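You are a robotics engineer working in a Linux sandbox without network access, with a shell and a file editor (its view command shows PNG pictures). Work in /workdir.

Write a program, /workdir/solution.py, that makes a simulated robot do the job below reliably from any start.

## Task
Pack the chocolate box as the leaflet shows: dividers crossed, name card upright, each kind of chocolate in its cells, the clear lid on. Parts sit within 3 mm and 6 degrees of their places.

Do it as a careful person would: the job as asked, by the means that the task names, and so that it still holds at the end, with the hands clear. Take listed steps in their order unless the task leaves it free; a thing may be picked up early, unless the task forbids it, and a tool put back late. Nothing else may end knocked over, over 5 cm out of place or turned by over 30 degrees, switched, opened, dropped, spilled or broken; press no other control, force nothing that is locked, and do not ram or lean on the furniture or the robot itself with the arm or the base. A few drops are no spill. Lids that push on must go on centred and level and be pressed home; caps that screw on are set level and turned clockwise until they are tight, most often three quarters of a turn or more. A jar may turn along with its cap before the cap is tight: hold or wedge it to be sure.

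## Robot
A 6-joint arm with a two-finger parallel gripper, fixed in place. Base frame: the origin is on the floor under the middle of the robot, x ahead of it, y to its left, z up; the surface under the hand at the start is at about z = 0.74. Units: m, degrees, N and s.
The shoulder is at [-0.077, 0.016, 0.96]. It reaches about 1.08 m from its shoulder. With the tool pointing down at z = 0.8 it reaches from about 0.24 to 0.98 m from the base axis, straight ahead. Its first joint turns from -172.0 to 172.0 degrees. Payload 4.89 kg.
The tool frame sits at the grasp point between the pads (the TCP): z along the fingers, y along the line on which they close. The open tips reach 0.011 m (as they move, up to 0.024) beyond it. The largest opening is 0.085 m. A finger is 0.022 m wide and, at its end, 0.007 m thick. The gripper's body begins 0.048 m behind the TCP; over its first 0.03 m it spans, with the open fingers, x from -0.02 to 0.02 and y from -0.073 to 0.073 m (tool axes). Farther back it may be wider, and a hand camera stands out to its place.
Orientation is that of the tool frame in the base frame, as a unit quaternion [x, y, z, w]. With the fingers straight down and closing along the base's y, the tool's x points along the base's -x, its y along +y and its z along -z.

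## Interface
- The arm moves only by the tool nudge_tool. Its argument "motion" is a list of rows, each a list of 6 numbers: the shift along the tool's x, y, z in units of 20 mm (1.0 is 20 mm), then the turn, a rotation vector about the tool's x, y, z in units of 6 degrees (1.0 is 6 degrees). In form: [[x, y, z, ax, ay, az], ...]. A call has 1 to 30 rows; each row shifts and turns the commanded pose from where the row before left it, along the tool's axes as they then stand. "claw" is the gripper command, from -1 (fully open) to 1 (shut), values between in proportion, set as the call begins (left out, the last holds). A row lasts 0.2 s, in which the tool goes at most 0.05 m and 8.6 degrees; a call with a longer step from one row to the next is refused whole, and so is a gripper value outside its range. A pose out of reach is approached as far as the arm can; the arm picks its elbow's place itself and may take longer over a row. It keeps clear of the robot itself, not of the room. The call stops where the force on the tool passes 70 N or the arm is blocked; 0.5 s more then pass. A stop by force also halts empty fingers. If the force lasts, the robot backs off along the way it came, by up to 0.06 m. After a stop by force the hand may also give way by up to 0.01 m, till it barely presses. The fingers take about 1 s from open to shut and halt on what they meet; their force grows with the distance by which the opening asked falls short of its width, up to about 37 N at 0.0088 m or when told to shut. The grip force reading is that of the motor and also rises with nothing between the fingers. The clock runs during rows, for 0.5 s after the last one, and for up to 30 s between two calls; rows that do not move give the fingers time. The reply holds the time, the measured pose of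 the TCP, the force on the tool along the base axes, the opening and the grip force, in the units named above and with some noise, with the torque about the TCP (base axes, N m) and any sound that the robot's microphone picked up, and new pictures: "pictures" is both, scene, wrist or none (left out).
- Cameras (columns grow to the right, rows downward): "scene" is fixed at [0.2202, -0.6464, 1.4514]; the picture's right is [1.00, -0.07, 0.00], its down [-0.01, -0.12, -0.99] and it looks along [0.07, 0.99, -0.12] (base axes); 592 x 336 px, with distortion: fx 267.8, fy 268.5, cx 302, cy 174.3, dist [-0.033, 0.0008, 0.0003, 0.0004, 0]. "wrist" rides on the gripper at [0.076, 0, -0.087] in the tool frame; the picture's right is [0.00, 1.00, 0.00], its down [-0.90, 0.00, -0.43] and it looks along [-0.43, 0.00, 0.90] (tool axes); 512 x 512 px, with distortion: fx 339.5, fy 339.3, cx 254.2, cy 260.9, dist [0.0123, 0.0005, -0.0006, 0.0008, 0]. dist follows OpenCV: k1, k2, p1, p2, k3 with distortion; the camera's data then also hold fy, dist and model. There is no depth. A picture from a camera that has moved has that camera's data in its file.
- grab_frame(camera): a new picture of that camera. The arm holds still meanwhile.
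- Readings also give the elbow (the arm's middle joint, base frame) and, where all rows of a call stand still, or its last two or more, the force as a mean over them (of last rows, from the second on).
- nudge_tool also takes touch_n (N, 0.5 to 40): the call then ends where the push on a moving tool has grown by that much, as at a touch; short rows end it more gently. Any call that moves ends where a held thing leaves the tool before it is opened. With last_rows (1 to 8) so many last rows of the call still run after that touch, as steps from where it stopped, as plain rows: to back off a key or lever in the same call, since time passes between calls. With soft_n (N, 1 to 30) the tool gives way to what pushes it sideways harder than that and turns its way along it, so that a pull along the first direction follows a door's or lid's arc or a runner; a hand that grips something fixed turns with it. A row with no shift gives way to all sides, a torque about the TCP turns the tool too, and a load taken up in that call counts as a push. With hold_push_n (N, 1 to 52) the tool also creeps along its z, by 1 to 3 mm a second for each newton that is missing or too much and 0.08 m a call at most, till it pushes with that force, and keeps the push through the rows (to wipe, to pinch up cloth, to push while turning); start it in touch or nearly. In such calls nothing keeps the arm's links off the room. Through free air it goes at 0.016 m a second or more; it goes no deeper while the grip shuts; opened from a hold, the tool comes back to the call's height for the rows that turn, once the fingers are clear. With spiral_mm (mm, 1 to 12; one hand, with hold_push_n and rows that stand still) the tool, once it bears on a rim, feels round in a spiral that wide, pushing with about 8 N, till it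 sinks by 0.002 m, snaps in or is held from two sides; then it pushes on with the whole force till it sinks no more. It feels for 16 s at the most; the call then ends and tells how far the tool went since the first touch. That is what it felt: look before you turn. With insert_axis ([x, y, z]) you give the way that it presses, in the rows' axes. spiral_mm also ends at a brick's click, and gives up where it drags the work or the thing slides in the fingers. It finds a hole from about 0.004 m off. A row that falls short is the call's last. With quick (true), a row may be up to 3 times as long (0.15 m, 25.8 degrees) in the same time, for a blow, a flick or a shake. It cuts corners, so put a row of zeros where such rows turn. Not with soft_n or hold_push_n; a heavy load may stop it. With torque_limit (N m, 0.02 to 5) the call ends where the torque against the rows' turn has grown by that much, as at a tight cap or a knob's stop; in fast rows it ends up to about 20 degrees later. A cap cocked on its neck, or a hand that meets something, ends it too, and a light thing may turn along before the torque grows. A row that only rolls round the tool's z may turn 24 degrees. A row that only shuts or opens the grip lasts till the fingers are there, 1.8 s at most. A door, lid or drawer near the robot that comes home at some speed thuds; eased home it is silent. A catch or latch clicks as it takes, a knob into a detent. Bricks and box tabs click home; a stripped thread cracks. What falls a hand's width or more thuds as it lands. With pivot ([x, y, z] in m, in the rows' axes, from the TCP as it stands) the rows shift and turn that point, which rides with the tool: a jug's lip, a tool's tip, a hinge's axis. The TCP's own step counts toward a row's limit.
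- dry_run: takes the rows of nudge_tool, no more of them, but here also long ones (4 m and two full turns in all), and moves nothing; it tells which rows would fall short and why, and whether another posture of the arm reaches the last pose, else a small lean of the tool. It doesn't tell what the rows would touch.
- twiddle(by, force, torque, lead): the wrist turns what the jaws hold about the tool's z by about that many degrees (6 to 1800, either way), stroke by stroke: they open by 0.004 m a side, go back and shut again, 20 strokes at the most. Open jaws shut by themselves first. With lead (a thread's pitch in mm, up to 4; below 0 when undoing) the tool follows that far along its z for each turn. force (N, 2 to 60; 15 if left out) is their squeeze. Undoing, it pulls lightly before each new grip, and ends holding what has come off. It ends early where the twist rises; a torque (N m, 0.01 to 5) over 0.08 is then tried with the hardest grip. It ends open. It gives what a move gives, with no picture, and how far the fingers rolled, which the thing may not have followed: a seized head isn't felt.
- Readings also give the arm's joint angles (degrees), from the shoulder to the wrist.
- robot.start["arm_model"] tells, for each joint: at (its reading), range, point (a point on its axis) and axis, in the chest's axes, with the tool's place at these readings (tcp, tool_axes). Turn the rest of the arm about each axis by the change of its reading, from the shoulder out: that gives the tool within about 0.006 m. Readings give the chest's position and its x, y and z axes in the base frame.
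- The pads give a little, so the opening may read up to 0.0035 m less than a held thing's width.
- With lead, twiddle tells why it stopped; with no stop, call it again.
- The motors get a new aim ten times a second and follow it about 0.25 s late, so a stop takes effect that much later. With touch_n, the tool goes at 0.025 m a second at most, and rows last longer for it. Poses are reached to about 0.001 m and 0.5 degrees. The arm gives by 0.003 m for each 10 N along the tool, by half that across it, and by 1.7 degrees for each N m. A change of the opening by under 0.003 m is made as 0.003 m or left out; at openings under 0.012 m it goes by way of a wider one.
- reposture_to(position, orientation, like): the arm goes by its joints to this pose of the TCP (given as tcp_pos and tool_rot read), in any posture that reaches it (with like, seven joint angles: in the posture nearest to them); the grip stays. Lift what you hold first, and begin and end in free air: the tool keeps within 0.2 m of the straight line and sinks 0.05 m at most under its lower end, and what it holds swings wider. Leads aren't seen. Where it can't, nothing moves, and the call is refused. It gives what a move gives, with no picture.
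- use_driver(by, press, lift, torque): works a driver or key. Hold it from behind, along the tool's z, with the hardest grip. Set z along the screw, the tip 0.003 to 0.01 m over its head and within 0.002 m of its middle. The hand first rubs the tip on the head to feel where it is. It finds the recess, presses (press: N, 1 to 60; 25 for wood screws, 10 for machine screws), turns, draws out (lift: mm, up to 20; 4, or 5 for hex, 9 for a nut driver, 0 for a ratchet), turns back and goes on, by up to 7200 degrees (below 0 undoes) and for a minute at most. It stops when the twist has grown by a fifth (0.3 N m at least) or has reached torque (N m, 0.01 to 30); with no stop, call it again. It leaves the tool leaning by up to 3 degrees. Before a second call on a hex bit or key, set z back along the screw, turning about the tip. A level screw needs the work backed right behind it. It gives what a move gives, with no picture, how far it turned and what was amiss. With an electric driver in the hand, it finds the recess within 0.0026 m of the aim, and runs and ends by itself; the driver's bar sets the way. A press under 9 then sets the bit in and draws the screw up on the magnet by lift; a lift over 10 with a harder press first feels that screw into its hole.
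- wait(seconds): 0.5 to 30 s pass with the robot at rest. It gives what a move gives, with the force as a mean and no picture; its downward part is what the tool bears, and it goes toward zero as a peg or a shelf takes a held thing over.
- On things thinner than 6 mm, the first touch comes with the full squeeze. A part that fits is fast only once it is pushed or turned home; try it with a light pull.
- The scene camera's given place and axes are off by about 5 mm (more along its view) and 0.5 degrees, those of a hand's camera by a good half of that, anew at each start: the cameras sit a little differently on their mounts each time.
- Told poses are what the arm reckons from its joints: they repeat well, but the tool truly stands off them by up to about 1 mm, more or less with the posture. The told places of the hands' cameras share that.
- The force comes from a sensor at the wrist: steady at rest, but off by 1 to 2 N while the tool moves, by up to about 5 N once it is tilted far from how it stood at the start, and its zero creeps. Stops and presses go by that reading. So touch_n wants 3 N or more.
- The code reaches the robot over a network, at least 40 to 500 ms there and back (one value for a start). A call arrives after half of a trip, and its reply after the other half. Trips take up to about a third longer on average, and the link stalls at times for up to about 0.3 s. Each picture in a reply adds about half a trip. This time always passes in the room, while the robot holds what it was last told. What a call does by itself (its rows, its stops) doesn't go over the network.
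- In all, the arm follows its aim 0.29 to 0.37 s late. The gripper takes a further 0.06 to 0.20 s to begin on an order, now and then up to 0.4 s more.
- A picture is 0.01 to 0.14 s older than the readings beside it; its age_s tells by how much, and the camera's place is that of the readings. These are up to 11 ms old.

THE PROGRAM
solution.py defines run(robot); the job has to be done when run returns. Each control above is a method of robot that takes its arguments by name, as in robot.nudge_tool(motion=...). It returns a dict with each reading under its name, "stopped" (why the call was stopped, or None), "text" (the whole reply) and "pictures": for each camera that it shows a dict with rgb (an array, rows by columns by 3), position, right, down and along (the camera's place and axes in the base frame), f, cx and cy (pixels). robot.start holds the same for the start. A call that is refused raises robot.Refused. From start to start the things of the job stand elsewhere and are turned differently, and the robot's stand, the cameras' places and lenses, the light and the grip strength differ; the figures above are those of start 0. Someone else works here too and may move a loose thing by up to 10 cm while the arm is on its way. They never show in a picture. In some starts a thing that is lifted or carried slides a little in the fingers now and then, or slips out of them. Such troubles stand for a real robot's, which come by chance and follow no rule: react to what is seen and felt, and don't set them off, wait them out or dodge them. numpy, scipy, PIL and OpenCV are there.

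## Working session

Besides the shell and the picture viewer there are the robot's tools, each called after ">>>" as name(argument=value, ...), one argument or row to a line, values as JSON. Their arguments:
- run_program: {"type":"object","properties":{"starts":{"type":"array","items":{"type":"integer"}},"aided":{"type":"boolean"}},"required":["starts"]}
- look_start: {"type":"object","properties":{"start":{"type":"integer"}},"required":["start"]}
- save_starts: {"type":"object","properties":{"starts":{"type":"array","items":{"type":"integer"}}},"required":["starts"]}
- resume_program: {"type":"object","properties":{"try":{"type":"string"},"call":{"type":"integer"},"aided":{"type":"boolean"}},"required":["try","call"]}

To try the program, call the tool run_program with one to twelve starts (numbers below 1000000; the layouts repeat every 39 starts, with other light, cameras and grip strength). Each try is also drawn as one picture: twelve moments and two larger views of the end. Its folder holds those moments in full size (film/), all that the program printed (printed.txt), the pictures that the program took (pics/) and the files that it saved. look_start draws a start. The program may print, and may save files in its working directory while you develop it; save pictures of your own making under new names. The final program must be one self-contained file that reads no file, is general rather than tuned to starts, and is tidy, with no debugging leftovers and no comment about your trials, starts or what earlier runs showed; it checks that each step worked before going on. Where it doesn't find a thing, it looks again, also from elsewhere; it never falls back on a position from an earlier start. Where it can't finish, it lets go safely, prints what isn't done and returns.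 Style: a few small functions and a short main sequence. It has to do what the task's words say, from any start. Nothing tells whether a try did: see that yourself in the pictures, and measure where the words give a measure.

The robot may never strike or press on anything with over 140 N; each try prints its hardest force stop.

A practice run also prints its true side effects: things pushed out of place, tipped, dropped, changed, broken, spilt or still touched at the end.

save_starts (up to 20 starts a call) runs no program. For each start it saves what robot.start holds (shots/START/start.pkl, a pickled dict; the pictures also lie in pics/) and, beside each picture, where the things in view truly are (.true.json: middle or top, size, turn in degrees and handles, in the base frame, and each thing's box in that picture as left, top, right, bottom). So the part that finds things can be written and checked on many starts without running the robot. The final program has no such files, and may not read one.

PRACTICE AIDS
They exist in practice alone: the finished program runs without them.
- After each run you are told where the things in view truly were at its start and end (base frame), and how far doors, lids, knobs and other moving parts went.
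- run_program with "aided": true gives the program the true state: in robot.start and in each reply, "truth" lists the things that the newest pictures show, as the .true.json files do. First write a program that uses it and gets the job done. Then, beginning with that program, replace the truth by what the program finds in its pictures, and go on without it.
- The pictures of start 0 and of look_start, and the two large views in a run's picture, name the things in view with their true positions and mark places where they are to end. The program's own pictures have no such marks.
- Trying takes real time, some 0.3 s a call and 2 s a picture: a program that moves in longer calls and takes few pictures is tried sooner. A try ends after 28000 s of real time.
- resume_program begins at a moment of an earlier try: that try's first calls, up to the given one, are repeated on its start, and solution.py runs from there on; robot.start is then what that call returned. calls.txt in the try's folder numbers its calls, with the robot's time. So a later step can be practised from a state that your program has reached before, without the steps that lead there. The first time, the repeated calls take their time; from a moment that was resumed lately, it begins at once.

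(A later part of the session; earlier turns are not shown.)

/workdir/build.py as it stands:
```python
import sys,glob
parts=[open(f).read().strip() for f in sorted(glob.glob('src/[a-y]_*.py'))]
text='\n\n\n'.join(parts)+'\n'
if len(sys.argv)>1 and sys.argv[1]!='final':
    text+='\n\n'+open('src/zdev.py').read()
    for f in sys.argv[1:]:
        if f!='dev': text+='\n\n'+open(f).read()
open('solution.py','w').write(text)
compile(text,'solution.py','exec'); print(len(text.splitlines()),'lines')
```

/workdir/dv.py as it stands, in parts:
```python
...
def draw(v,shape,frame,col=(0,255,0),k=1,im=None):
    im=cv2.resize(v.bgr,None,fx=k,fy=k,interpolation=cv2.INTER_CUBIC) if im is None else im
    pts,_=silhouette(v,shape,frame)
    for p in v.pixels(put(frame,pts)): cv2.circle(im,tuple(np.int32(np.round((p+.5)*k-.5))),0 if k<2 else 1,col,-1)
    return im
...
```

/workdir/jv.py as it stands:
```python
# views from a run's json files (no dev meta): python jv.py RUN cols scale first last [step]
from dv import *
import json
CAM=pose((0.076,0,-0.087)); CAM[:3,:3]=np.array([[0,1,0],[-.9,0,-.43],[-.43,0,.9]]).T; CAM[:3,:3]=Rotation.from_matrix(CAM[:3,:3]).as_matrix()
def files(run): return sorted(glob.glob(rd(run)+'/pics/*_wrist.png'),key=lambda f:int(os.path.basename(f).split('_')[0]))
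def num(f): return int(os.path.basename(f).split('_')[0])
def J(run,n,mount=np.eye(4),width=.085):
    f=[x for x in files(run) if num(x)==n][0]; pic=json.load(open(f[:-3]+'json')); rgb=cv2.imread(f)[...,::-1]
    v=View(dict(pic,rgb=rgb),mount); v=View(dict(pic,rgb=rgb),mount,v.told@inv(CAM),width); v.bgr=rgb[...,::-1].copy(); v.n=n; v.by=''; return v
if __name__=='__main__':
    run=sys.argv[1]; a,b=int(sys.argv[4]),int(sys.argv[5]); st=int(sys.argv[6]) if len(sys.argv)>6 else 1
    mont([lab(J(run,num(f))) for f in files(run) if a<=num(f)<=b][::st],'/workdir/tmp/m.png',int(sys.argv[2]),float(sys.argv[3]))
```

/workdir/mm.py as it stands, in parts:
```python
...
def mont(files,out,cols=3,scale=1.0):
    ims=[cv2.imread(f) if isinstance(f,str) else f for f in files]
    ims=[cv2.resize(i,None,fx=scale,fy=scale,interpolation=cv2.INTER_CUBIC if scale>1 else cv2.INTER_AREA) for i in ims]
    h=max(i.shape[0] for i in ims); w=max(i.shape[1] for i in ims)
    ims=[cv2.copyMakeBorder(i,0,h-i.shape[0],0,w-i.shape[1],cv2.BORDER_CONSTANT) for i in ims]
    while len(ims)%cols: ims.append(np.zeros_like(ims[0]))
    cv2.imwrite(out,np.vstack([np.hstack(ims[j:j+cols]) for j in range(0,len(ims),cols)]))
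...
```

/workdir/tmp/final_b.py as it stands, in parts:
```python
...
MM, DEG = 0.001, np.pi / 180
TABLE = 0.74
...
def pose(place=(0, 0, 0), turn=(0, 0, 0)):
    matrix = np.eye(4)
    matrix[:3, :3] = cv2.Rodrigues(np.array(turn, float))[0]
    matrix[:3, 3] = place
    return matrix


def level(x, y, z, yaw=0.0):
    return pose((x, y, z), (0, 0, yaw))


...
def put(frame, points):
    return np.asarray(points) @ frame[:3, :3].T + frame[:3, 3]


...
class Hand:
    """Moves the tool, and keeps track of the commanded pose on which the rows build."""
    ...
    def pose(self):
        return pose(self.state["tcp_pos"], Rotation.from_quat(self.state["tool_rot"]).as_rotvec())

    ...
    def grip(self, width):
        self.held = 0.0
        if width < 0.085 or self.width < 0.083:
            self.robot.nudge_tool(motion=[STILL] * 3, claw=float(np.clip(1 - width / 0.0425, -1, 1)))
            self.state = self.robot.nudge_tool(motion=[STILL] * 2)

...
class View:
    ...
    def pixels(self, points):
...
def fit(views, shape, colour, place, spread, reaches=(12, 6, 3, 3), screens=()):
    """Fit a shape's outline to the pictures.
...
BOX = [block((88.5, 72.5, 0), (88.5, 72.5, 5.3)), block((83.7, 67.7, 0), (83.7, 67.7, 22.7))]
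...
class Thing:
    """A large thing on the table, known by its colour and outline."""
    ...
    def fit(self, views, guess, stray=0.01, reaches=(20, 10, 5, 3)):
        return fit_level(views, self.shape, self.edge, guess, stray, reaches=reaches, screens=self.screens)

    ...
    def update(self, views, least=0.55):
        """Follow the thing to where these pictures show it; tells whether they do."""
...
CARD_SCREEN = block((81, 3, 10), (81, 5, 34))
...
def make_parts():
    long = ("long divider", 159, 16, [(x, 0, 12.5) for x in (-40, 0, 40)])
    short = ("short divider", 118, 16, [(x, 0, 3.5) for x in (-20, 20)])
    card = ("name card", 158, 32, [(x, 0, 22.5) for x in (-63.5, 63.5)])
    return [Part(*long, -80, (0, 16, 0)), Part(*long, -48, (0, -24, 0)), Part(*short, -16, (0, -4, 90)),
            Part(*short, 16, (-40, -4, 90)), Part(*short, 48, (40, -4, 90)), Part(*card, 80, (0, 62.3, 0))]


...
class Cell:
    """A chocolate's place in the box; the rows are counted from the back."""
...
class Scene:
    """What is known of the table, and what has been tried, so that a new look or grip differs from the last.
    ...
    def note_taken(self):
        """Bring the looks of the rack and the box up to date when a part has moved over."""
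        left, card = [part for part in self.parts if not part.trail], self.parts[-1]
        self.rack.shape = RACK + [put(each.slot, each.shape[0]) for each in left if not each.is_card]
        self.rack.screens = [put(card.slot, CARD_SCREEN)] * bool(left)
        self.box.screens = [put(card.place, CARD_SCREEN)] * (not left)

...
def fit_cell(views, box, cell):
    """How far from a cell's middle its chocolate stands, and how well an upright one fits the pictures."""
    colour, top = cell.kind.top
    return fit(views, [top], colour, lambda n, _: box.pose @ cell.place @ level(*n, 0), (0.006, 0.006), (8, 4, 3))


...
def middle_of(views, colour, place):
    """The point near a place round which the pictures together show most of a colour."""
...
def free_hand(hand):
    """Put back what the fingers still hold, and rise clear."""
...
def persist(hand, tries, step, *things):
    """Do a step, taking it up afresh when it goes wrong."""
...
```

View /workdir/tmp/m.png

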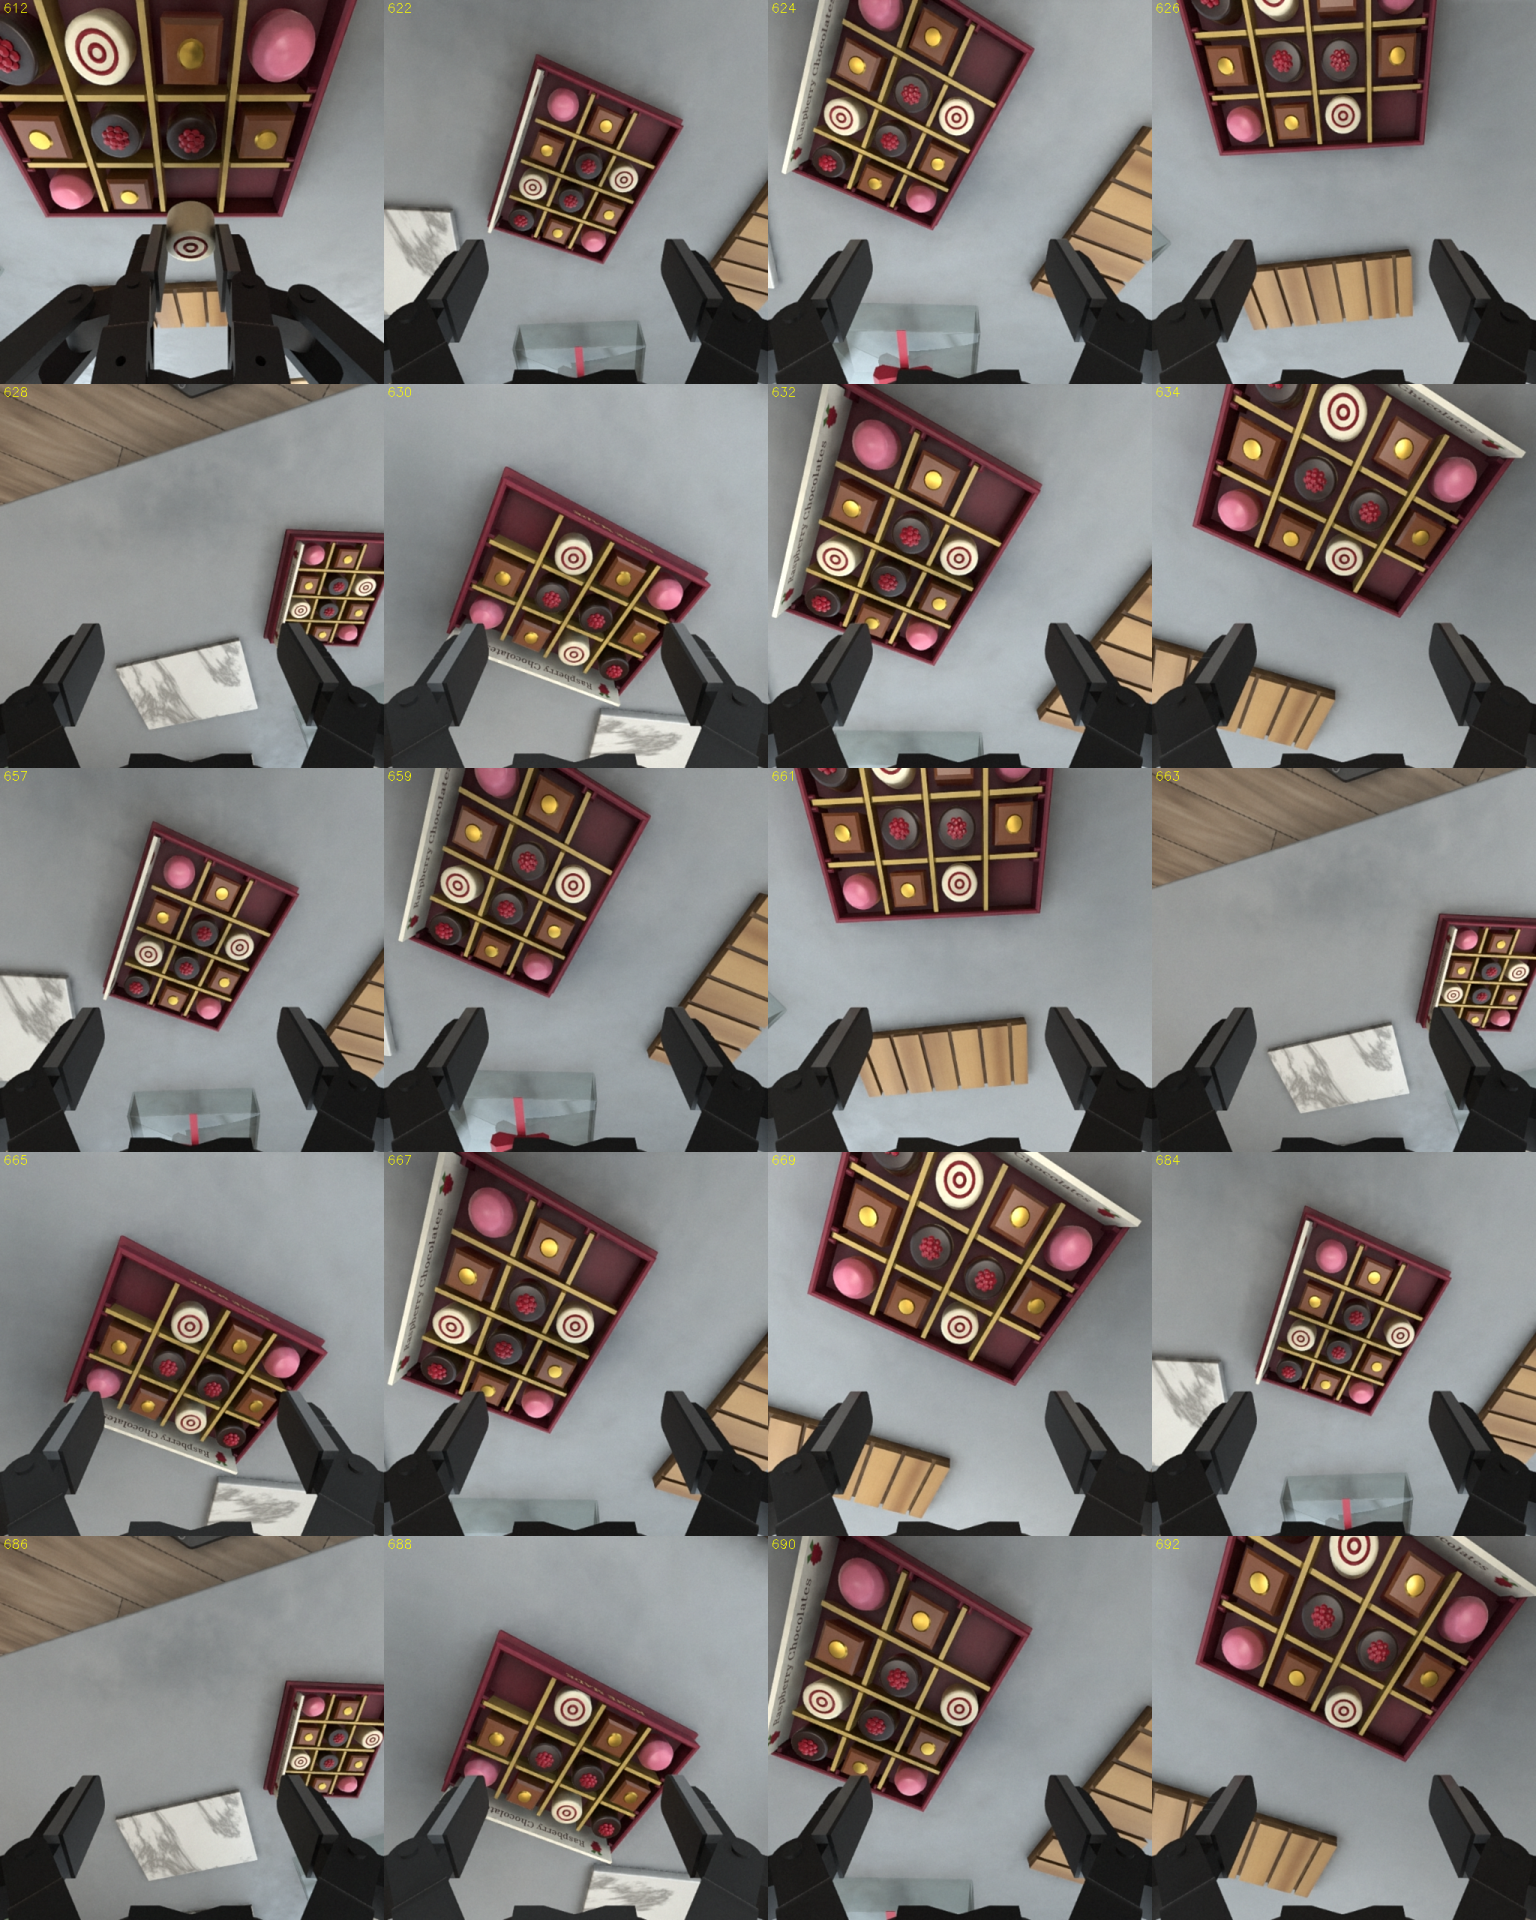

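```bash
cd /workdir && export PYTHONPATH=$PYTHONPATH:.:tmp && ls runs/040_start212/pics | grep png | sed 's/_wrist.png//' | sort -n | head -14 | tr '\n' ' '; cat > tmp/cal.py <<'EOF'
from jv import *
def calib(run,ns,boxguess):
    box=Thing("box", BOX, maroon, crimson, 0.015); box.pose=boxguess
    views=[J(run,n) for n in ns]
    def place(numbers, view):
        view.mount = pose(numbers[3:6], numbers[6:])
        return box.pose @ level(numbers[0], numbers[1], 0, numbers[2])
    spread = [0.01, 0.01, 0.1] + [0.003] * 3 + [0.35 * DEG] * 3
    numbers, m = fit(views, box.shape, box.edge, place, spread, (20, 10, 5, 3, 3), box.screens)
    frame = [place(numbers, view) for view in views][0]
    box.pose=frame
    return views[0].mount, box, m
EOF
python jv.py 040_start212 6 0.4 0 30
```

```text
000 000_scene.png 002 005 008 010 013 016 018 023 026 028 031 034 
```

View /workdir/tmp/m.png

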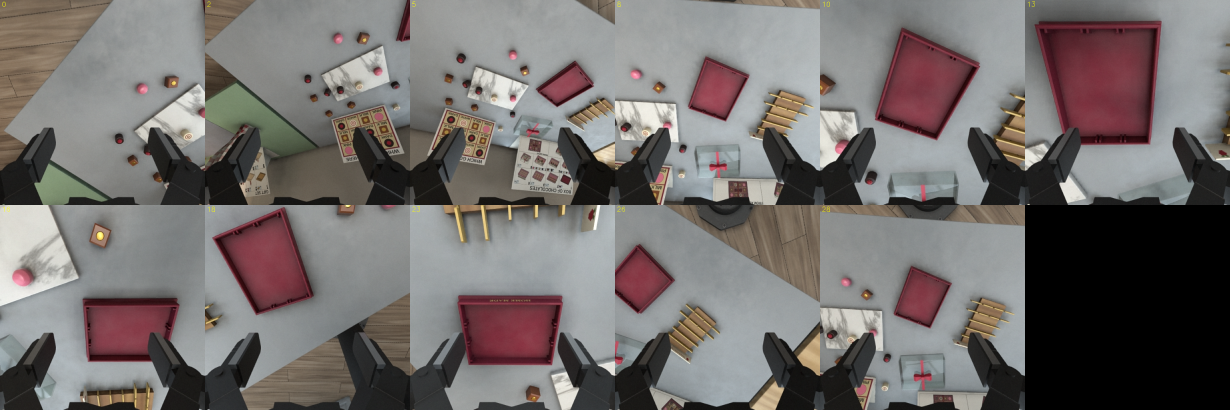

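```bash
cd /workdir && export PYTHONPATH=$PYTHONPATH:.:tmp && cat > tmp/t212.py <<'EOF'
from cal import *
run='040_start212'
mount,box,m=calib(run,(13,16,18,23),level(.442,.433,TABLE,-154*DEG)); print(P(box.pose),m)
box.screens=[put(make_parts()[-1].place,CARD_SCREEN)]
cells=[Cell(r,c) for r in range(3) for c in range(4)]
ims=[]
for n in (622,624,626,630,632,634,657,659,661,684):
    v=J(run,n,mount)
    if n in (622,657,684): box.update([v]); print('box',P(box.pose))
    print(n,[(r3(s),round(m,2)) for s,m in (fit_cell([v],box,cells[k]) for k in (1,10))])
    if n in (622,624,626,657,684):
        c=cells[10]; im=draw(v,[c.kind.top[1]],box.pose@c.place,k=6); p=np.int32(v.pixels(put(box.pose@c.place,(0,0,.02)))*6)
        ims.append(im[p[1]-200:p[1]+200,p[0]-200:p[0]+200])
mont(ims,'tmp/m.png',3,1)
for ns in ((630,632,634),(665,667,669),(688,690,692)):
    vs=[J(run,n,mount) for n in ns]; place=put(box.pose@cells[10].place,(0,0,.019))
    print(ns, r3(put(inv(box.pose@cells[10].place),middle_of(vs,pale,place))), r3(put(inv(box.pose@cells[10].place),middle_of(vs,cream,place))))
EOF
python tmp/t212.py
```

```text
[441.9, 432.2, 740.0] yaw -153.85 tilt 0.0 0.9953831948291783
box [443.1, 431.1, 740.0] yaw -153.89 tilt 0.0
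622 [([-0.8, 0.9], np.float64(0.69)), ([-0.4, 2.6], np.float64(0.7))]
624 [([-0.9, 1.4], np.float64(0.67)), ([-0.6, 3.0], np.float64(1.0))]
626 [([-1.1, 1.5], np.float64(0.86)), ([-0.6, 3.0], np.float64(1.0))]
630 [([-1.1, 1.7], np.float64(0.67)), ([-0.8, 3.1], np.float64(0.96))]
632 [([-1.1, 1.1], np.float64(0.67)), ([-0.7, 2.5], np.float64(0.72))]
634 [([-0.3, 0.8], np.float64(0.98)), ([-0.4, 2.6], np.float64(0.73))]
box [443.3, 430.9, 740.0] yaw -153.88 tilt 0.0
657 [([-0.8, 0.9], np.float64(0.69)), ([-0.4, 2.5], np.float64(0.67))]
659 [([-1.0, 0.9], np.float64(0.71)), ([-0.7, 2.4], np.float64(1.0))]
661 [([-0.9, 1.2], np.float64(0.76)), ([-0.4, 2.5], np.float64(1.0))]
box [443.4, 431.1, 740.0] yaw -153.91 tilt 0.0
684 [([-0.8, 0.9], np.float64(0.69)), ([-0.3, 0.1], np.float64(0.18))]
(630, 632, 634) [-0.7, 2.0, 13.0] [-0.0, 3.4, 19.0]
(665, 667, 669) [-0.7, 2.0, 13.0] [-0.0, 3.4, 19.0]
(688, 690, 692) [-2.0, -7.4, 17.0] [0.1, -6.7, 19.0]
```

View /workdir/tmp/m.png

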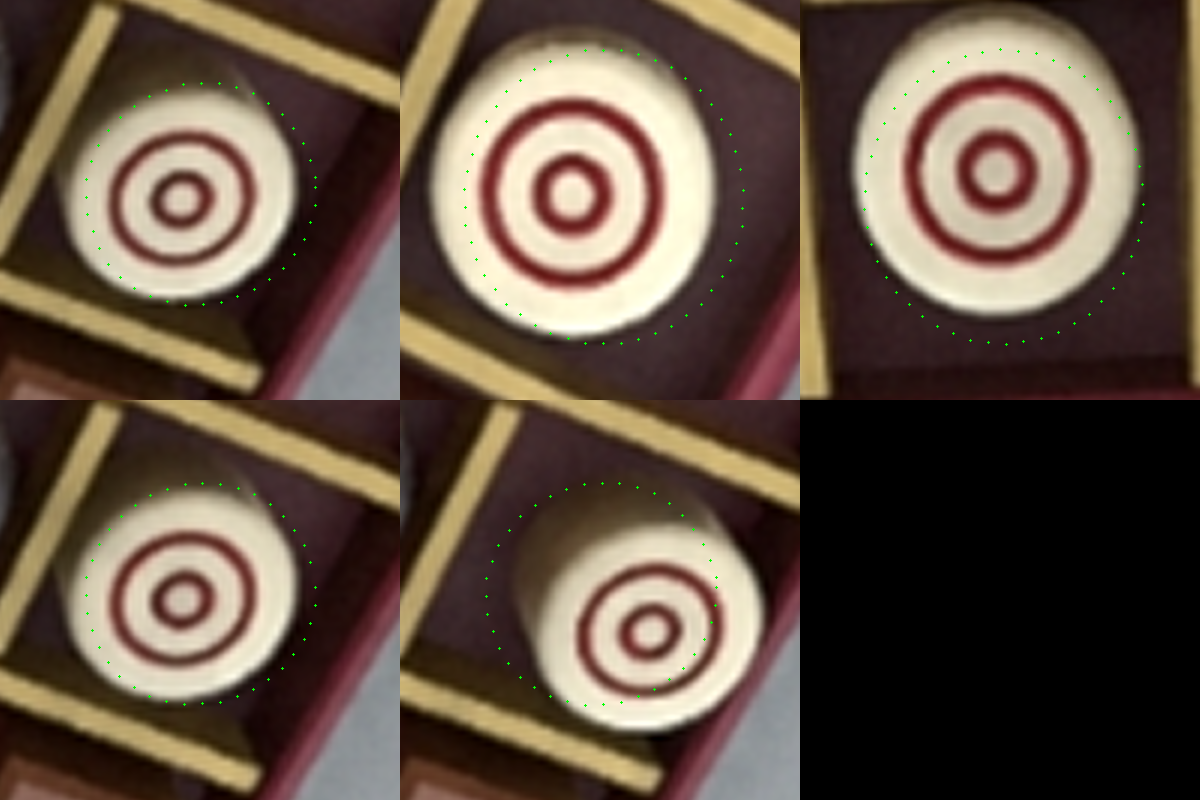

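```bash
cd /workdir && cat tmp/r204.py; cat runs/040_start212/pics/622_wrist.json | head -c 900; echo; sed -n 575,600p runs/040_start212/calls.txt | tr '\n' ';'; ls -la --time-style=full-iso runs/040_start212/pics/622*
```

```text
def TEST(robot):
    hand = Hand(robot); scene = Scene(hand.pose[:3, 3])
    for p in scene.parts[:-1]: p.trail, p.fitted = [np.zeros(3)], True
    card = scene.parts[-1]; card.trail = [hand.pose[:3, 3]]
    scene.note_taken(); scene.box.screens = []
    free_hand(hand); hand.grip(.085)
    scene.box.pose = level(.326, .598, TABLE, 1 * DEG)
    persist(hand, 5, calibrate, scene.box); persist(hand, 5, scene.survey)
    scene.note_taken()
    try: persist(hand, 3, fit_part, scene, card); print('ok')
    except Defeat: print('defeat')
{"position": [0.3824, 0.362, 0.9897], "right": [-0.7458, 0.6662, -0.003], "down": [0.5995, 0.6731, 0.4332], "along": [0.2906, 0.3213, -0.9012], "f": 339.5, "cx": 254.2, "cy": 260.9, "fy": 339.3, "dist": [0.0123, 0.0005, -0.0006, 0.0008, 0], "model": "radial", "age_s": 0.026}
575 1200.4 s nudge_tool;576 1203.2 s nudge_tool;577 1204.4 s nudge_tool;578 1208.8 s nudge_tool;579 1212.2 s nudge_tool;580 1213.8 s nudge_tool;581 1215.1 s nudge_tool;582 1216.7 s nudge_tool;583 1217.9 s nudge_tool;584 1219.5 s nudge_tool;585 1220.9 s nudge_tool;586 1222.1 s nudge_tool;587 1226.0 s nudge_tool;588 1229.4 s nudge_tool;589 1231.0 s nudge_tool;590 1232.2 s nudge_tool;591 1233.8 s nudge_tool;592 1235.0 s nudge_tool;593 1236.7 s nudge_tool;594 1238.9 s nudge_tool;595 1240.1 s nudge_tool;596 1243.5 s nudge_tool;597 1244.7 s nudge_tool;598 1247.0 s nudge_tool;599 1248.2 s nudge_tool;600 1251.2 s nudge_tool;-rw-r--r-- 1 agent agent    275 1970-01-01 00:00:00.000000000 +0000 runs/040_start212/pics/622_wrist.json
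-rw-r--r-- 1 agent agent 369454 1970-01-01 00:00:00.000000000 +0000 runs/040_start212/pics/622_wrist.png
```

```bash
cd /workdir && awk '{d=$2-p; p=$2; if ($1>=570 && $1<=670) printf "%s:%.1f ", $1, d}' runs/040_start212/calls.txt
```

```text
570:4.1 571:1.2 572:3.8 573:1.2 574:3.7 575:1.3 576:2.8 577:1.2 578:4.4 579:3.4 580:1.6 581:1.3 582:1.6 583:1.2 584:1.6 585:1.4 586:1.2 587:3.9 588:3.4 589:1.6 590:1.2 591:1.6 592:1.2 593:1.7 594:2.2 595:1.2 596:3.4 597:1.2 598:2.3 599:1.2 600:3.0 601:1.3 602:4.5 603:1.2 604:4.0 605:1.3 606:3.7 607:1.3 608:3.7 609:1.2 610:2.9 611:1.2 612:4.4 613:4.3 614:1.0 615:1.8 616:1.2 617:2.0 618:1.3 619:2.2 620:2.4 621:1.2 622:2.0 623:1.2 624:3.6 625:1.2 626:4.1 627:1.2 628:3.8 629:1.2 630:3.8 631:1.2 632:2.8 633:1.2 634:3.8 635:4.0 636:2.1 637:1.2 638:1.8 639:1.2 640:2.0 641:2.4 642:1.2 643:2.1 644:1.2 645:3.6 646:1.2 647:4.1 648:1.2 649:3.8 650:1.2 651:3.7 652:1.3 653:2.5 654:1.3 655:4.6 656:3.8 657:1.8 658:1.2 659:1.6 660:1.2 661:2.1 662:2.4 663:1.2 664:2.4 665:1.2 666:3.5 667:1.3 668:4.0 669:1.2 670:3.8 
```

```bash
cd /workdir && cat > tmp/r212.py <<'EOF'
def TEST(robot):
    hand = Hand(robot); scene = Scene(hand.pose[:3, 3])
    for p in scene.parts: p.trail, p.fitted = [np.zeros(3)], True
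    scene.note_taken()
    for c in scene.cells[:11]: c.filled = True
    free_hand(hand); hand.grip(.085)
    scene.box.pose = level(.443, .431, TABLE, -154 * DEG)
    persist(hand, 5, calibrate, scene.box); persist(hand, 5, scene.survey)
    try: persist(hand, 4, pack_chocolates, scene); print('ok')
    except Defeat: print('defeat')
EOF
python build.py tmp/r212.py
```

```text
1824 lines
```

>>> resume_program(
  try="040_start212",
  call=565,
)

```text
start 212: the program ran to its end; ended at 1487 s after 140 calls; force stops 0; side effects: none; picture: runs/041_start212/film.png
truly, at the start (base frame, m): chocolate box middle [0.442, 0.433, 0.751], turned -154.0 degrees; long divider middle [0.278, 0.612, 0.756], turned -59.0 degrees; long divider middle [0.306, 0.628, 0.756], turned -59.0 degrees; short divider middle [0.333, 0.644, 0.756], turned -59.0 degrees; short divider middle [0.361, 0.661, 0.756], turned -59.0 degrees; short divider middle [0.388, 0.677, 0.756], turned -59.0 degrees; name card middle [0.416, 0.693, 0.764], turned -59.0 degrees; dark chocolate middle [0.766, 0.314, 0.764], turned -145.0 degrees; dark chocolate middle [0.7, 0.521, 0.754], turned -129.0 degrees; dark chocolate middle [0.797, 0.27, 0.758], turned -128.0 degrees; dark chocolate middle [0.752, 0.175, 0.754], turned -168.0 degrees; milk chocolate middle [0.933, 0.33, 0.751], turned -30.0 degrees; milk chocolate middle [0.847, 0.228, 0.751], turned -48.0 degrees; milk chocolate middle [0.848, 0.407, 0.751], turned -101.0 degrees; milk chocolate middle [0.568, 0.299, 0.751], turned -85.0 degrees; pink chocolate middle [0.655, 0.407, 0.762], turned 140.0 degrees
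truly, at the end (base frame, m): chocolate box middle [0.443, 0.432, 0.751], turned -154.0 degrees; long divider middle [0.45, 0.417, 0.753], turned -154.0 degrees; long divider middle [0.433, 0.453, 0.753], turned -154.0 degrees; short divider middle [0.442, 0.435, 0.753], turned -64.0 degrees; short divider middle [0.478, 0.453, 0.753], turned -64.0 degrees; short divider middle [0.405, 0.418, 0.753], turned -64.0 degrees; name card middle [0.47, 0.376, 0.761], turned -154.0 degrees; dark chocolate middle [0.46, 0.443, 0.759], turned -43.0 degrees; dark chocolate middle [0.423, 0.427, 0.759], turned -132.0 degrees; dark chocolate middle [0.513, 0.425, 0.759], turned 20.0 degrees; dark chocolate middle [0.37, 0.444, 0.759], turned -143.0 degrees; milk chocolate middle [0.441, 0.48, 0.756], turned 26.0 degrees; milk chocolate middle [0.495, 0.461, 0.756], turned 25.0 degrees; milk chocolate middle [0.388, 0.409, 0.756], turned -154.0 degrees; milk chocolate middle [0.441, 0.39, 0.756], turned 25.0 degrees; pink chocolate middle [0.405, 0.372, 0.757], turned -92.0 degrees
ok
```

```bash
cd /workdir && n=$(grep -n "review" runs/041_start212/dev.txt | head -1 | cut -d: -f1); sed -n "$((n-8)),\$p" runs/041_start212/dev.txt | grep -v -E "fit_cell.*\.\)? ->.*xx" | grep -v "^ fit_cell" | cut -c1-240 | head -90
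```

```text
  look #32 by look_at t=1259.5
  look #34 by look_at t=1263.7
 review(., .) -> . [0.6s]
 find_stray(., .) -> (white chocolate, [0.4071, 0.4602, 0.764], .) [0.2s]
 in_place(., name card, box [443.1, 431.2, 740.0] yaw -153.89 tilt 0.0) -> True [0.0s]
  look #36 by look_at t=1269.4
  look #38 by look_at t=1274.6
  look #40 by look_at t=1279.6
  look #42 by look_at t=1284.6
 middle_of((., ., .), ., [0.4071, 0.4602, 0.764]) -> [0.4071, 0.4602, 0.758] [0.3s]
   #43 nudge_tool {'claw': 0.176} tcp [0.3964, 0.4691, 0.8469] F [0.3, -1.0, 0.6] w 0.0356 g 0.1 STOP None []
   #46 nudge_tool {'touch_n': 4} tcp [0.4062, 0.4624, 0.7881] F [0.1, -1.0, 0.4] w 0.0356 g 0.1 STOP None []
 lower(., [405.8, 461.9, 787.6] yaw -153.89 tilt 180.0) -> 0.0005 [0.0s]
   #47 nudge_tool {'claw': 0.341} tcp [0.4063, 0.4624, 0.7882] F [-0.1, -1.1, 0.9] w 0.0276 g 0.0 STOP None []
   #49 nudge_tool {'claw': 0.233} tcp [0.4064, 0.4624, 0.7874] F [0.2, -1.1, 0.6] w 0.0328 g 0.1 STOP None []
   #52 nudge_tool {'claw': 0.176} tcp [0.4059, 0.4623, 0.8224] F [0.1, -1.1, 0.0] w 0.0356 g 0.1 STOP None []
   #55 nudge_tool {'touch_n': 4} tcp [0.4061, 0.4624, 0.7882] F [0.3, -1.3, 1.0] w 0.0356 g 0.0 STOP None []
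 lower(., [405.8, 461.9, 787.6] yaw -63.89 tilt 180.0) -> 0.0006 [0.0s]
   #56 nudge_tool {'claw': 0.341} tcp [0.4062, 0.4624, 0.7882] F [0.2, -1.2, 0.8] w 0.0276 g 0.1 STOP None []
   #58 nudge_tool {'claw': 0.233} tcp [0.4062, 0.4624, 0.7882] F [0.5, -1.2, 0.7] w 0.0328 g 0.1 STOP None []
 centre_in_cell(., box [443.1, 431.2, 740.0] yaw -153.89 tilt 0.0, .) -> None [0.1s]
 clear_stray(., ., white chocolate, [0.4071, 0.4602, 0.764], .) -> None [1.1s]
   #61 nudge_tool {'claw': -1.0} tcp [0.4059, 0.4621, 0.8222] F [0.2, -0.7, 0.4] w 0.0852 g 0.1 STOP None []
  look #64 by look_at t=1328.8
 fit(box [443.1, 431.2, 740.0] yaw -153.89 tilt 0.0, (.), [443.1, 431.2, 740.0] yaw -153.89 tilt 0.0, 0.0030, (12, 6, 3, 3)) -> ([443.1, 430.9, 740.0] yaw -153.87 tilt 0.0, 1.0000) [0.1s]
 seek(., box [443.1, 430.9, 740.0] yaw -153.87 tilt 0.0) -> . [0.1s]
  look #66 by look_at t=1332.6
  look #68 by look_at t=1336.8
 review(., .) -> . [0.7s]
 find_stray(., .) -> (white chocolate, [0.4071, 0.4599, 0.764], .) [0.2s]
 in_place(., name card, box [443.1, 430.9, 740.0] yaw -153.87 tilt 0.0) -> True [0.0s]
  look #70 by look_at t=1342.6
  look #72 by look_at t=1347.8
  look #74 by look_at t=1352.8
  look #76 by look_at t=1357.8
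 middle_of((., ., .), ., [0.4071, 0.4599, 0.764]) -> [0.4071, 0.4614, 0.758] [0.3s]
   #77 nudge_tool {'claw': 0.2} tcp [0.3966, 0.4685, 0.8471] F [0.4, -1.0, 0.8] w 0.0344 g 0.2 STOP None []
   #80 nudge_tool {'touch_n': 4} tcp [0.408, 0.4614, 0.7854] F [0.3, -1.8, 2.2] w 0.0344 g 0.0 STOP None []
 lower(., [407.1, 461.4, 785.4] yaw -150.00 tilt 180.0) -> 0.0000 [0.0s]
   #81 nudge_tool {'claw': 1.0} tcp [0.4079, 0.4614, 0.7856] F [0.1, -1.1, 1.4] w 0.026 g 21.9 STOP None []
   #85 nudge_tool {'touch_n': 4} tcp [0.5941, 0.321, 0.7808] F [0.3, -1.1, 0.9] w 0.026 g 21.7 STOP stopped in row 17: the force on the tool changed by as much as was asked; the commanded pose now lies on the row's line, as far along as the
 lower(., [593.6, 321.0, 770.4] yaw -150.00 tilt 180.0) -> 0.0104 [0.0s]
   #86 nudge_tool {'claw': 0.176} tcp [0.594, 0.321, 0.7808] F [0.4, -1.1, 0.9] w 0.0348 g 0.0 STOP None []
 lift_out(., ., white chocolate, [0.4071, 0.4614, 0.758], [0.5936, 0.321, 0.74]) -> None [0.1s]
 clear_stray(., ., white chocolate, [0.4071, 0.4599, 0.764], .) -> None [1.1s]
   #89 nudge_tool {'claw': -1.0} tcp [0.5941, 0.3208, 0.8155] F [0.6, -1.2, 0.3] w 0.0852 g 0.0 STOP None []
  look #92 by look_at t=1393.8
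 fit(box [443.1, 430.9, 740.0] yaw -153.87 tilt 0.0, (.), [443.1, 430.9, 740.0] yaw -153.87 tilt 0.0, 0.0030, (12, 6, 3, 3)) -> ([443.1, 430.9, 740.0] yaw -153.87 tilt 0.0, 1.0000) [0.1s]
 seek(., box [443.1, 430.9, 740.0] yaw -153.87 tilt 0.0) -> . [0.1s]
 review(., .) -> . [0.4s]
 find_stray(., .) -> None [0.2s]
 in_place(., name card, box [443.1, 430.9, 740.0] yaw -153.87 tilt 0.0) -> True [0.0s]
  look #94 by look_at t=1398.5
  look #96 by look_at t=1402.6
 lie_of((., .), white chocolate, [0.5916, 0.317, 0.757]) -> ([593.0, 320.0, 740.2] yaw -0.00 tilt 0.0, 0.9984) [0.1s]
 inspect(., ., .) -> [593.0, 320.0, 740.2] yaw -0.00 tilt 0.0 [0.4s]
 plan_direct(., ., [593.0, 320.0, 740.2] yaw -0.00 tilt 0.0) -> (([593.0, 320.0, 777.1] yaw -165.00 tilt 180.0, [0.0, 0.0, 36.9] yaw 180.00 tilt 180.0), 6.9692) [0.3s]
   #97 nudge_tool {'claw': 0.2} tcp [0.5838, 0.3208, 0.8196] F [0.5, -1.0, 0.1] w 0.0344 g 0.2 STOP None []
  look #100 by pick_chocolate t=1410.0
   #102 nudge_tool {'touch_n': 4} tcp [0.5941, 0.32, 0.777] F [0.5, -0.8, 0.6] w 0.0344 g 0.0 STOP None []
 lower(., [593.0, 320.2, 777.1] yaw -165.00 tilt 180.0) -> -0.0001 [0.0s]
   #103 nudge_tool {'claw': 1.0} tcp [0.594, 0.32, 0.777] F [0.6, -1.0, 0.9] w 0.026 g 22.0 STOP None []
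 pick_chocolate(., ., white chocolate, [593.0, 320.0, 740.2] yaw -0.00 tilt 0.0, [593.0, 320.0, 777.1] yaw -165.00 tilt 180.0, [0.0, 0.0, 36.9] yaw 180.00 tilt 180.0) -> [0.9, 0.0, 36.8] yaw 180.00 tilt 180.0 [0.1s]
  look #107 by hover t=1423.9
 fit(box [443.1, 430.9, 740.0] yaw -153.87 tilt 0.0, (.), [443.1, 430.9, 740.0] yaw -153.87 tilt 0.0, 0.0007, (6, 3, 3)) -> ([443.5, 430.4, 740.0] yaw -153.87 tilt 0.0, 0.9502) [0.0s]
 track(box [443.5, 430.4, 740.0] yaw -153.87 tilt 0.0, .) -> True [0.0s]
   #109 nudge_tool {'touch_n': 4} tcp [0.4054, 0.462, 0.7877] F [0.0, -0.8, 0.0] w 0.026 g 21.9 STOP None []
 lower(., [405.8, 461.9, 787.6] yaw -63.87 tilt 180.0) -> 0.0001 [0.0s]
   #110 nudge_tool {'claw': 0.271} tcp [0.4054, 0.462, 0.7877] F [0.0, -0.8, 0.8] w 0.0308 g 0.0 STOP None []
 set_in_cell(., ., ., [0.9, 0.0, 36.8] yaw 180.00 tilt 180.0) -> None [0.1s]
   #113 nudge_tool {'claw': -1.0} tcp [0.4054, 0.4622, 0.8221] F [0.4, -0.8, 0.4] w 0.0848 g 0.0 STOP None []
  look #116 by look_at t=1440.4
 fit(box [443.5, 430.4, 740.0] yaw -153.87 tilt 0.0, (.), [443.5, 430.4, 740.0] yaw -153.87 tilt 0.0, 0.0030, (12, 6, 3, 3)) -> ([443.0, 431.0, 740.0] yaw -153.90 tilt 0.0, 0.9963) [0.1s]
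 seek(., box [443.0, 431.0, 740.0] yaw -153.90 tilt 0.0) -> . [0.1s]
 review(., .) -> . [0.4s]
 find_stray(., .) -> None [0.2s]
 in_place(., name card, box [443.0, 431.0, 740.0] yaw -153.90 tilt 0.0) -> True [0.0s]
  look #118 by look_at t=1446.2
  look #120 by look_at t=1450.6
 lie_of((., .), dark chocolate, [0.7496, 0.173, 0.757]) -> ([752.0, 175.3, 740.8] yaw -0.00 tilt 0.0, 1.1262) [0.1s]
 inspect(., ., .) -> [752.0, 175.3, 740.8] yaw -0.00 tilt 0.0 [0.4s]
 plan_direct(., ., [752.0, 175.3, 740.8] yaw -0.00 tilt 0.0) -> (([752.0, 175.3, 777.7] yaw 180.00 tilt 180.0, [0.0, 0.0, 36.9] yaw 180.00 tilt 180.0), 6.9703) [0.3s]
   #121 nudge_tool {'claw': 0.205} tcp [0.7394, 0.1802, 0.8187] F [0.6, -0.5, 0.4] w 0.0344 g 0.0 STOP None []
  look #124 by pick_chocolate t=1457.9
   #126 nudge_tool {'touch_n': 4} tcp [0.7527, 0.1755, 0.7775] F [0.8, -0.8, 0.6] w 0.0344 g 0.0 STOP None []
 lower(., [751.8, 175.3, 777.7] yaw 180.00 tilt 180.0) -> -0.0002 [0.0s]
   #127 nudge_tool {'claw': 1.0} tcp [0.7527, 0.1755, 0.7775] F [0.9, -0.8, 0.5] w 0.026 g 21.7 STOP None []
 pick_chocolate(., ., dark chocolate, [752.0, 175.3, 740.8] yaw -0.00 tilt 0.0, [752.0, 175.3, 777.7] yaw 180.00 tilt 180.0, [0.0, 0.0, 36.9] yaw 180.00 tilt 180.0) -> [0.9, 0.0, 36.7] yaw 180.00 tilt 180.0 [0.1s]
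  look #131 by hover t=1471.8
 fit(box [443.0, 431.0, 740.0] yaw -153.90 tilt 0.0, (.), [443.0, 431.0, 740.0] yaw -153.90 tilt 0.0, 0.0007, (6, 3, 3)) -> ([443.2, 431.3, 740.0] yaw -153.78 tilt 0.0, 0.9755) [0.0s]
```

>>> resume_program(
  try="040_start212",
  call=625,
)

```text
start 212: the program ran to its end; ended at 1580 s after 114 calls; force stops 0; side effects: none; picture: runs/042_start212/film.png
truly, at the start (base frame, m): chocolate box middle [0.442, 0.433, 0.751], turned -154.0 degrees; long divider middle [0.278, 0.612, 0.756], turned -59.0 degrees; long divider middle [0.306, 0.628, 0.756], turned -59.0 degrees; short divider middle [0.333, 0.644, 0.756], turned -59.0 degrees; short divider middle [0.361, 0.661, 0.756], turned -59.0 degrees; short divider middle [0.388, 0.677, 0.756], turned -59.0 degrees; name card middle [0.416, 0.693, 0.764], turned -59.0 degrees; dark chocolate middle [0.766, 0.314, 0.764], turned -145.0 degrees; dark chocolate middle [0.7, 0.521, 0.754], turned -129.0 degrees; dark chocolate middle [0.797, 0.27, 0.758], turned -128.0 degrees; dark chocolate middle [0.752, 0.175, 0.754], turned -168.0 degrees; milk chocolate middle [0.933, 0.33, 0.751], turned -30.0 degrees; milk chocolate middle [0.847, 0.228, 0.751], turned -48.0 degrees; milk chocolate middle [0.848, 0.407, 0.751], turned -101.0 degrees; milk chocolate middle [0.568, 0.299, 0.751], turned -85.0 degrees; pink chocolate middle [0.655, 0.407, 0.762], turned 140.0 degrees
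truly, at the end (base frame, m): chocolate box middle [0.443, 0.432, 0.751], turned -154.0 degrees; long divider middle [0.45, 0.417, 0.753], turned -154.0 degrees; long divider middle [0.433, 0.453, 0.753], turned -154.0 degrees; short divider middle [0.442, 0.435, 0.753], turned -64.0 degrees; short divider middle [0.478, 0.453, 0.753], turned -64.0 degrees; short divider middle [0.405, 0.418, 0.753], turned -64.0 degrees; name card middle [0.47, 0.376, 0.761], turned -154.0 degrees; dark chocolate middle [0.46, 0.442, 0.759], turned -43.0 degrees; dark chocolate middle [0.424, 0.427, 0.759], turned -132.0 degrees; dark chocolate middle [0.513, 0.425, 0.759], turned 20.0 degrees; dark chocolate middle [0.752, 0.175, 0.754], turned -168.0 degrees; milk chocolate middle [0.441, 0.48, 0.756], turned 26.0 degrees; milk chocolate middle [0.495, 0.461, 0.756], turned 25.0 degrees; milk chocolate middle [0.388, 0.409, 0.756], turned -154.0 degrees; milk chocolate middle [0.441, 0.39, 0.756], turned 25.0 degrees; pink chocolate middle [0.405, 0.372, 0.757], turned -92.0 degrees
Trying again: the white chocolate is not between the fingers
Trying again: the white chocolate is not between the fingers
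Trying again: the white chocolate is not between the fingers
Trying again: the white chocolate is not between the fingers
defeat
```

```bash
cd /workdir && n=$(grep -n "review" runs/042_start212/dev.txt | head -1 | cut -d: -f1); sed -n "$((n)),\$p" runs/042_start212/dev.txt | grep -E "middle_of|nudge|lower|TROUBLE|lift_out" | cut -c1-200 | head -50
```

```text
 middle_of((., ., .), ., [0.4035, 0.4689, 0.764]) -> [0.3945, 0.4794, 0.786] [0.3s]
   #43 nudge_tool {'claw': 0.2} tcp [0.3925, 0.477, 0.847] F [0.1, -0.9, 0.6] w 0.0344 g 0.0 STOP None []
   #46 nudge_tool {'touch_n': 4} tcp [0.3945, 0.4792, 0.8044] F [0.2, -0.7, 0.6] w 0.0344 g 0.0 STOP None []
 lower(., [394.5, 479.4, 804.4] yaw -135.00 tilt 180.0) -> 0.0000 [0.0s]
   #47 nudge_tool {'claw': 1.0} tcp [0.3945, 0.4792, 0.8045] F [0.3, -0.7, 0.4] w 0.0 g 17.6 STOP None []
   #49 nudge_tool {'claw': 0.812} tcp [0.3945, 0.4792, 0.8045] F [0.4, -0.8, 0.5] w 0.008 g 0.0 STOP None []
 lift_out TROUBLE the white chocolate is not between the fingers
 clear_stray TROUBLE the white chocolate is not between the fingers
   #52 nudge_tool {'claw': -1.0} tcp [0.3944, 0.4789, 0.8548] F [0.4, -0.3, 0.0] w 0.0848 g 0.1 STOP None []
 middle_of((., ., .), ., [0.4043, 0.469, 0.764]) -> [0.3953, 0.4795, 0.786] [0.3s]
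   #64 nudge_tool {'claw': 0.2} tcp [0.3928, 0.4767, 0.8471] F [0.7, -0.5, 0.2] w 0.034 g 0.1 STOP None []
   #67 nudge_tool {'touch_n': 4} tcp [0.3958, 0.4796, 0.8043] F [0.4, -0.8, 0.2] w 0.034 g 0.0 STOP None []
 lower(., [395.3, 479.5, 804.4] yaw -165.00 tilt 180.0) -> -0.0001 [0.0s]
   #68 nudge_tool {'claw': 1.0} tcp [0.3958, 0.4796, 0.8043] F [0.5, -0.7, 0.1] w 0.0 g 16.8 STOP None []
   #70 nudge_tool {'claw': 0.812} tcp [0.3958, 0.4796, 0.8044] F [0.6, -0.8, 0.1] w 0.008 g 0.0 STOP None []
 lift_out TROUBLE the white chocolate is not between the fingers
 clear_stray TROUBLE the white chocolate is not between the fingers
   #73 nudge_tool {'claw': -1.0} tcp [0.3953, 0.4792, 0.855] F [0.8, -1.0, 0.1] w 0.0852 g 0.1 STOP None []
 middle_of((., ., .), ., [0.4041, 0.4691, 0.764]) -> [0.3951, 0.4796, 0.786] [0.3s]
   #85 nudge_tool {'claw': 0.2} tcp [0.3933, 0.4771, 0.8473] F [0.5, -0.8, 0.7] w 0.0344 g 0.1 STOP None []
   #88 nudge_tool {'touch_n': 4} tcp [0.3955, 0.4793, 0.8042] F [0.5, -0.5, 0.7] w 0.0344 g 0.1 STOP None []
 lower(., [395.1, 479.6, 804.4] yaw -105.00 tilt 180.0) -> -0.0002 [0.0s]
   #89 nudge_tool {'claw': 1.0} tcp [0.3955, 0.4793, 0.8042] F [0.5, -0.9, 0.5] w 0.0 g 16.9 STOP None []
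   #91 nudge_tool {'claw': 0.812} tcp [0.3955, 0.4793, 0.8042] F [0.5, -1.0, 0.7] w 0.008 g 0.0 STOP None []
 lift_out TROUBLE the white chocolate is not between the fingers
 clear_stray TROUBLE the white chocolate is not between the fingers
   #94 nudge_tool {'claw': -1.0} tcp [0.3952, 0.4791, 0.8544] F [0.3, -0.6, 0.0] w 0.0852 g 0.2 STOP None []
 middle_of((., ., .), ., [0.4031, 0.469, 0.764]) -> [0.3941, 0.4795, 0.786] [0.3s]
   #106 nudge_tool {'claw': 0.2} tcp [0.3919, 0.4772, 0.8465] F [0.6, -0.4, 0.4] w 0.0336 g 0.1 STOP None []
   #109 nudge_tool {'touch_n': 4} tcp [0.3945, 0.4791, 0.8041] F [0.8, -0.6, 0.1] w 0.0336 g 0.0 STOP None []
 lower(., [394.1, 479.5, 804.4] yaw 165.00 tilt 180.0) -> -0.0003 [0.0s]
   #110 nudge_tool {'claw': 1.0} tcp [0.3945, 0.4791, 0.8041] F [0.8, -0.6, 0.0] w 0.0 g 17.6 STOP None []
   #112 nudge_tool {'claw': 0.812} tcp [0.3945, 0.4791, 0.8041] F [0.7, -0.8, 0.1] w 0.008 g 0.1 STOP None []
 lift_out TROUBLE the white chocolate is not between the fingers
 clear_stray TROUBLE the white chocolate is not between the fingers
```

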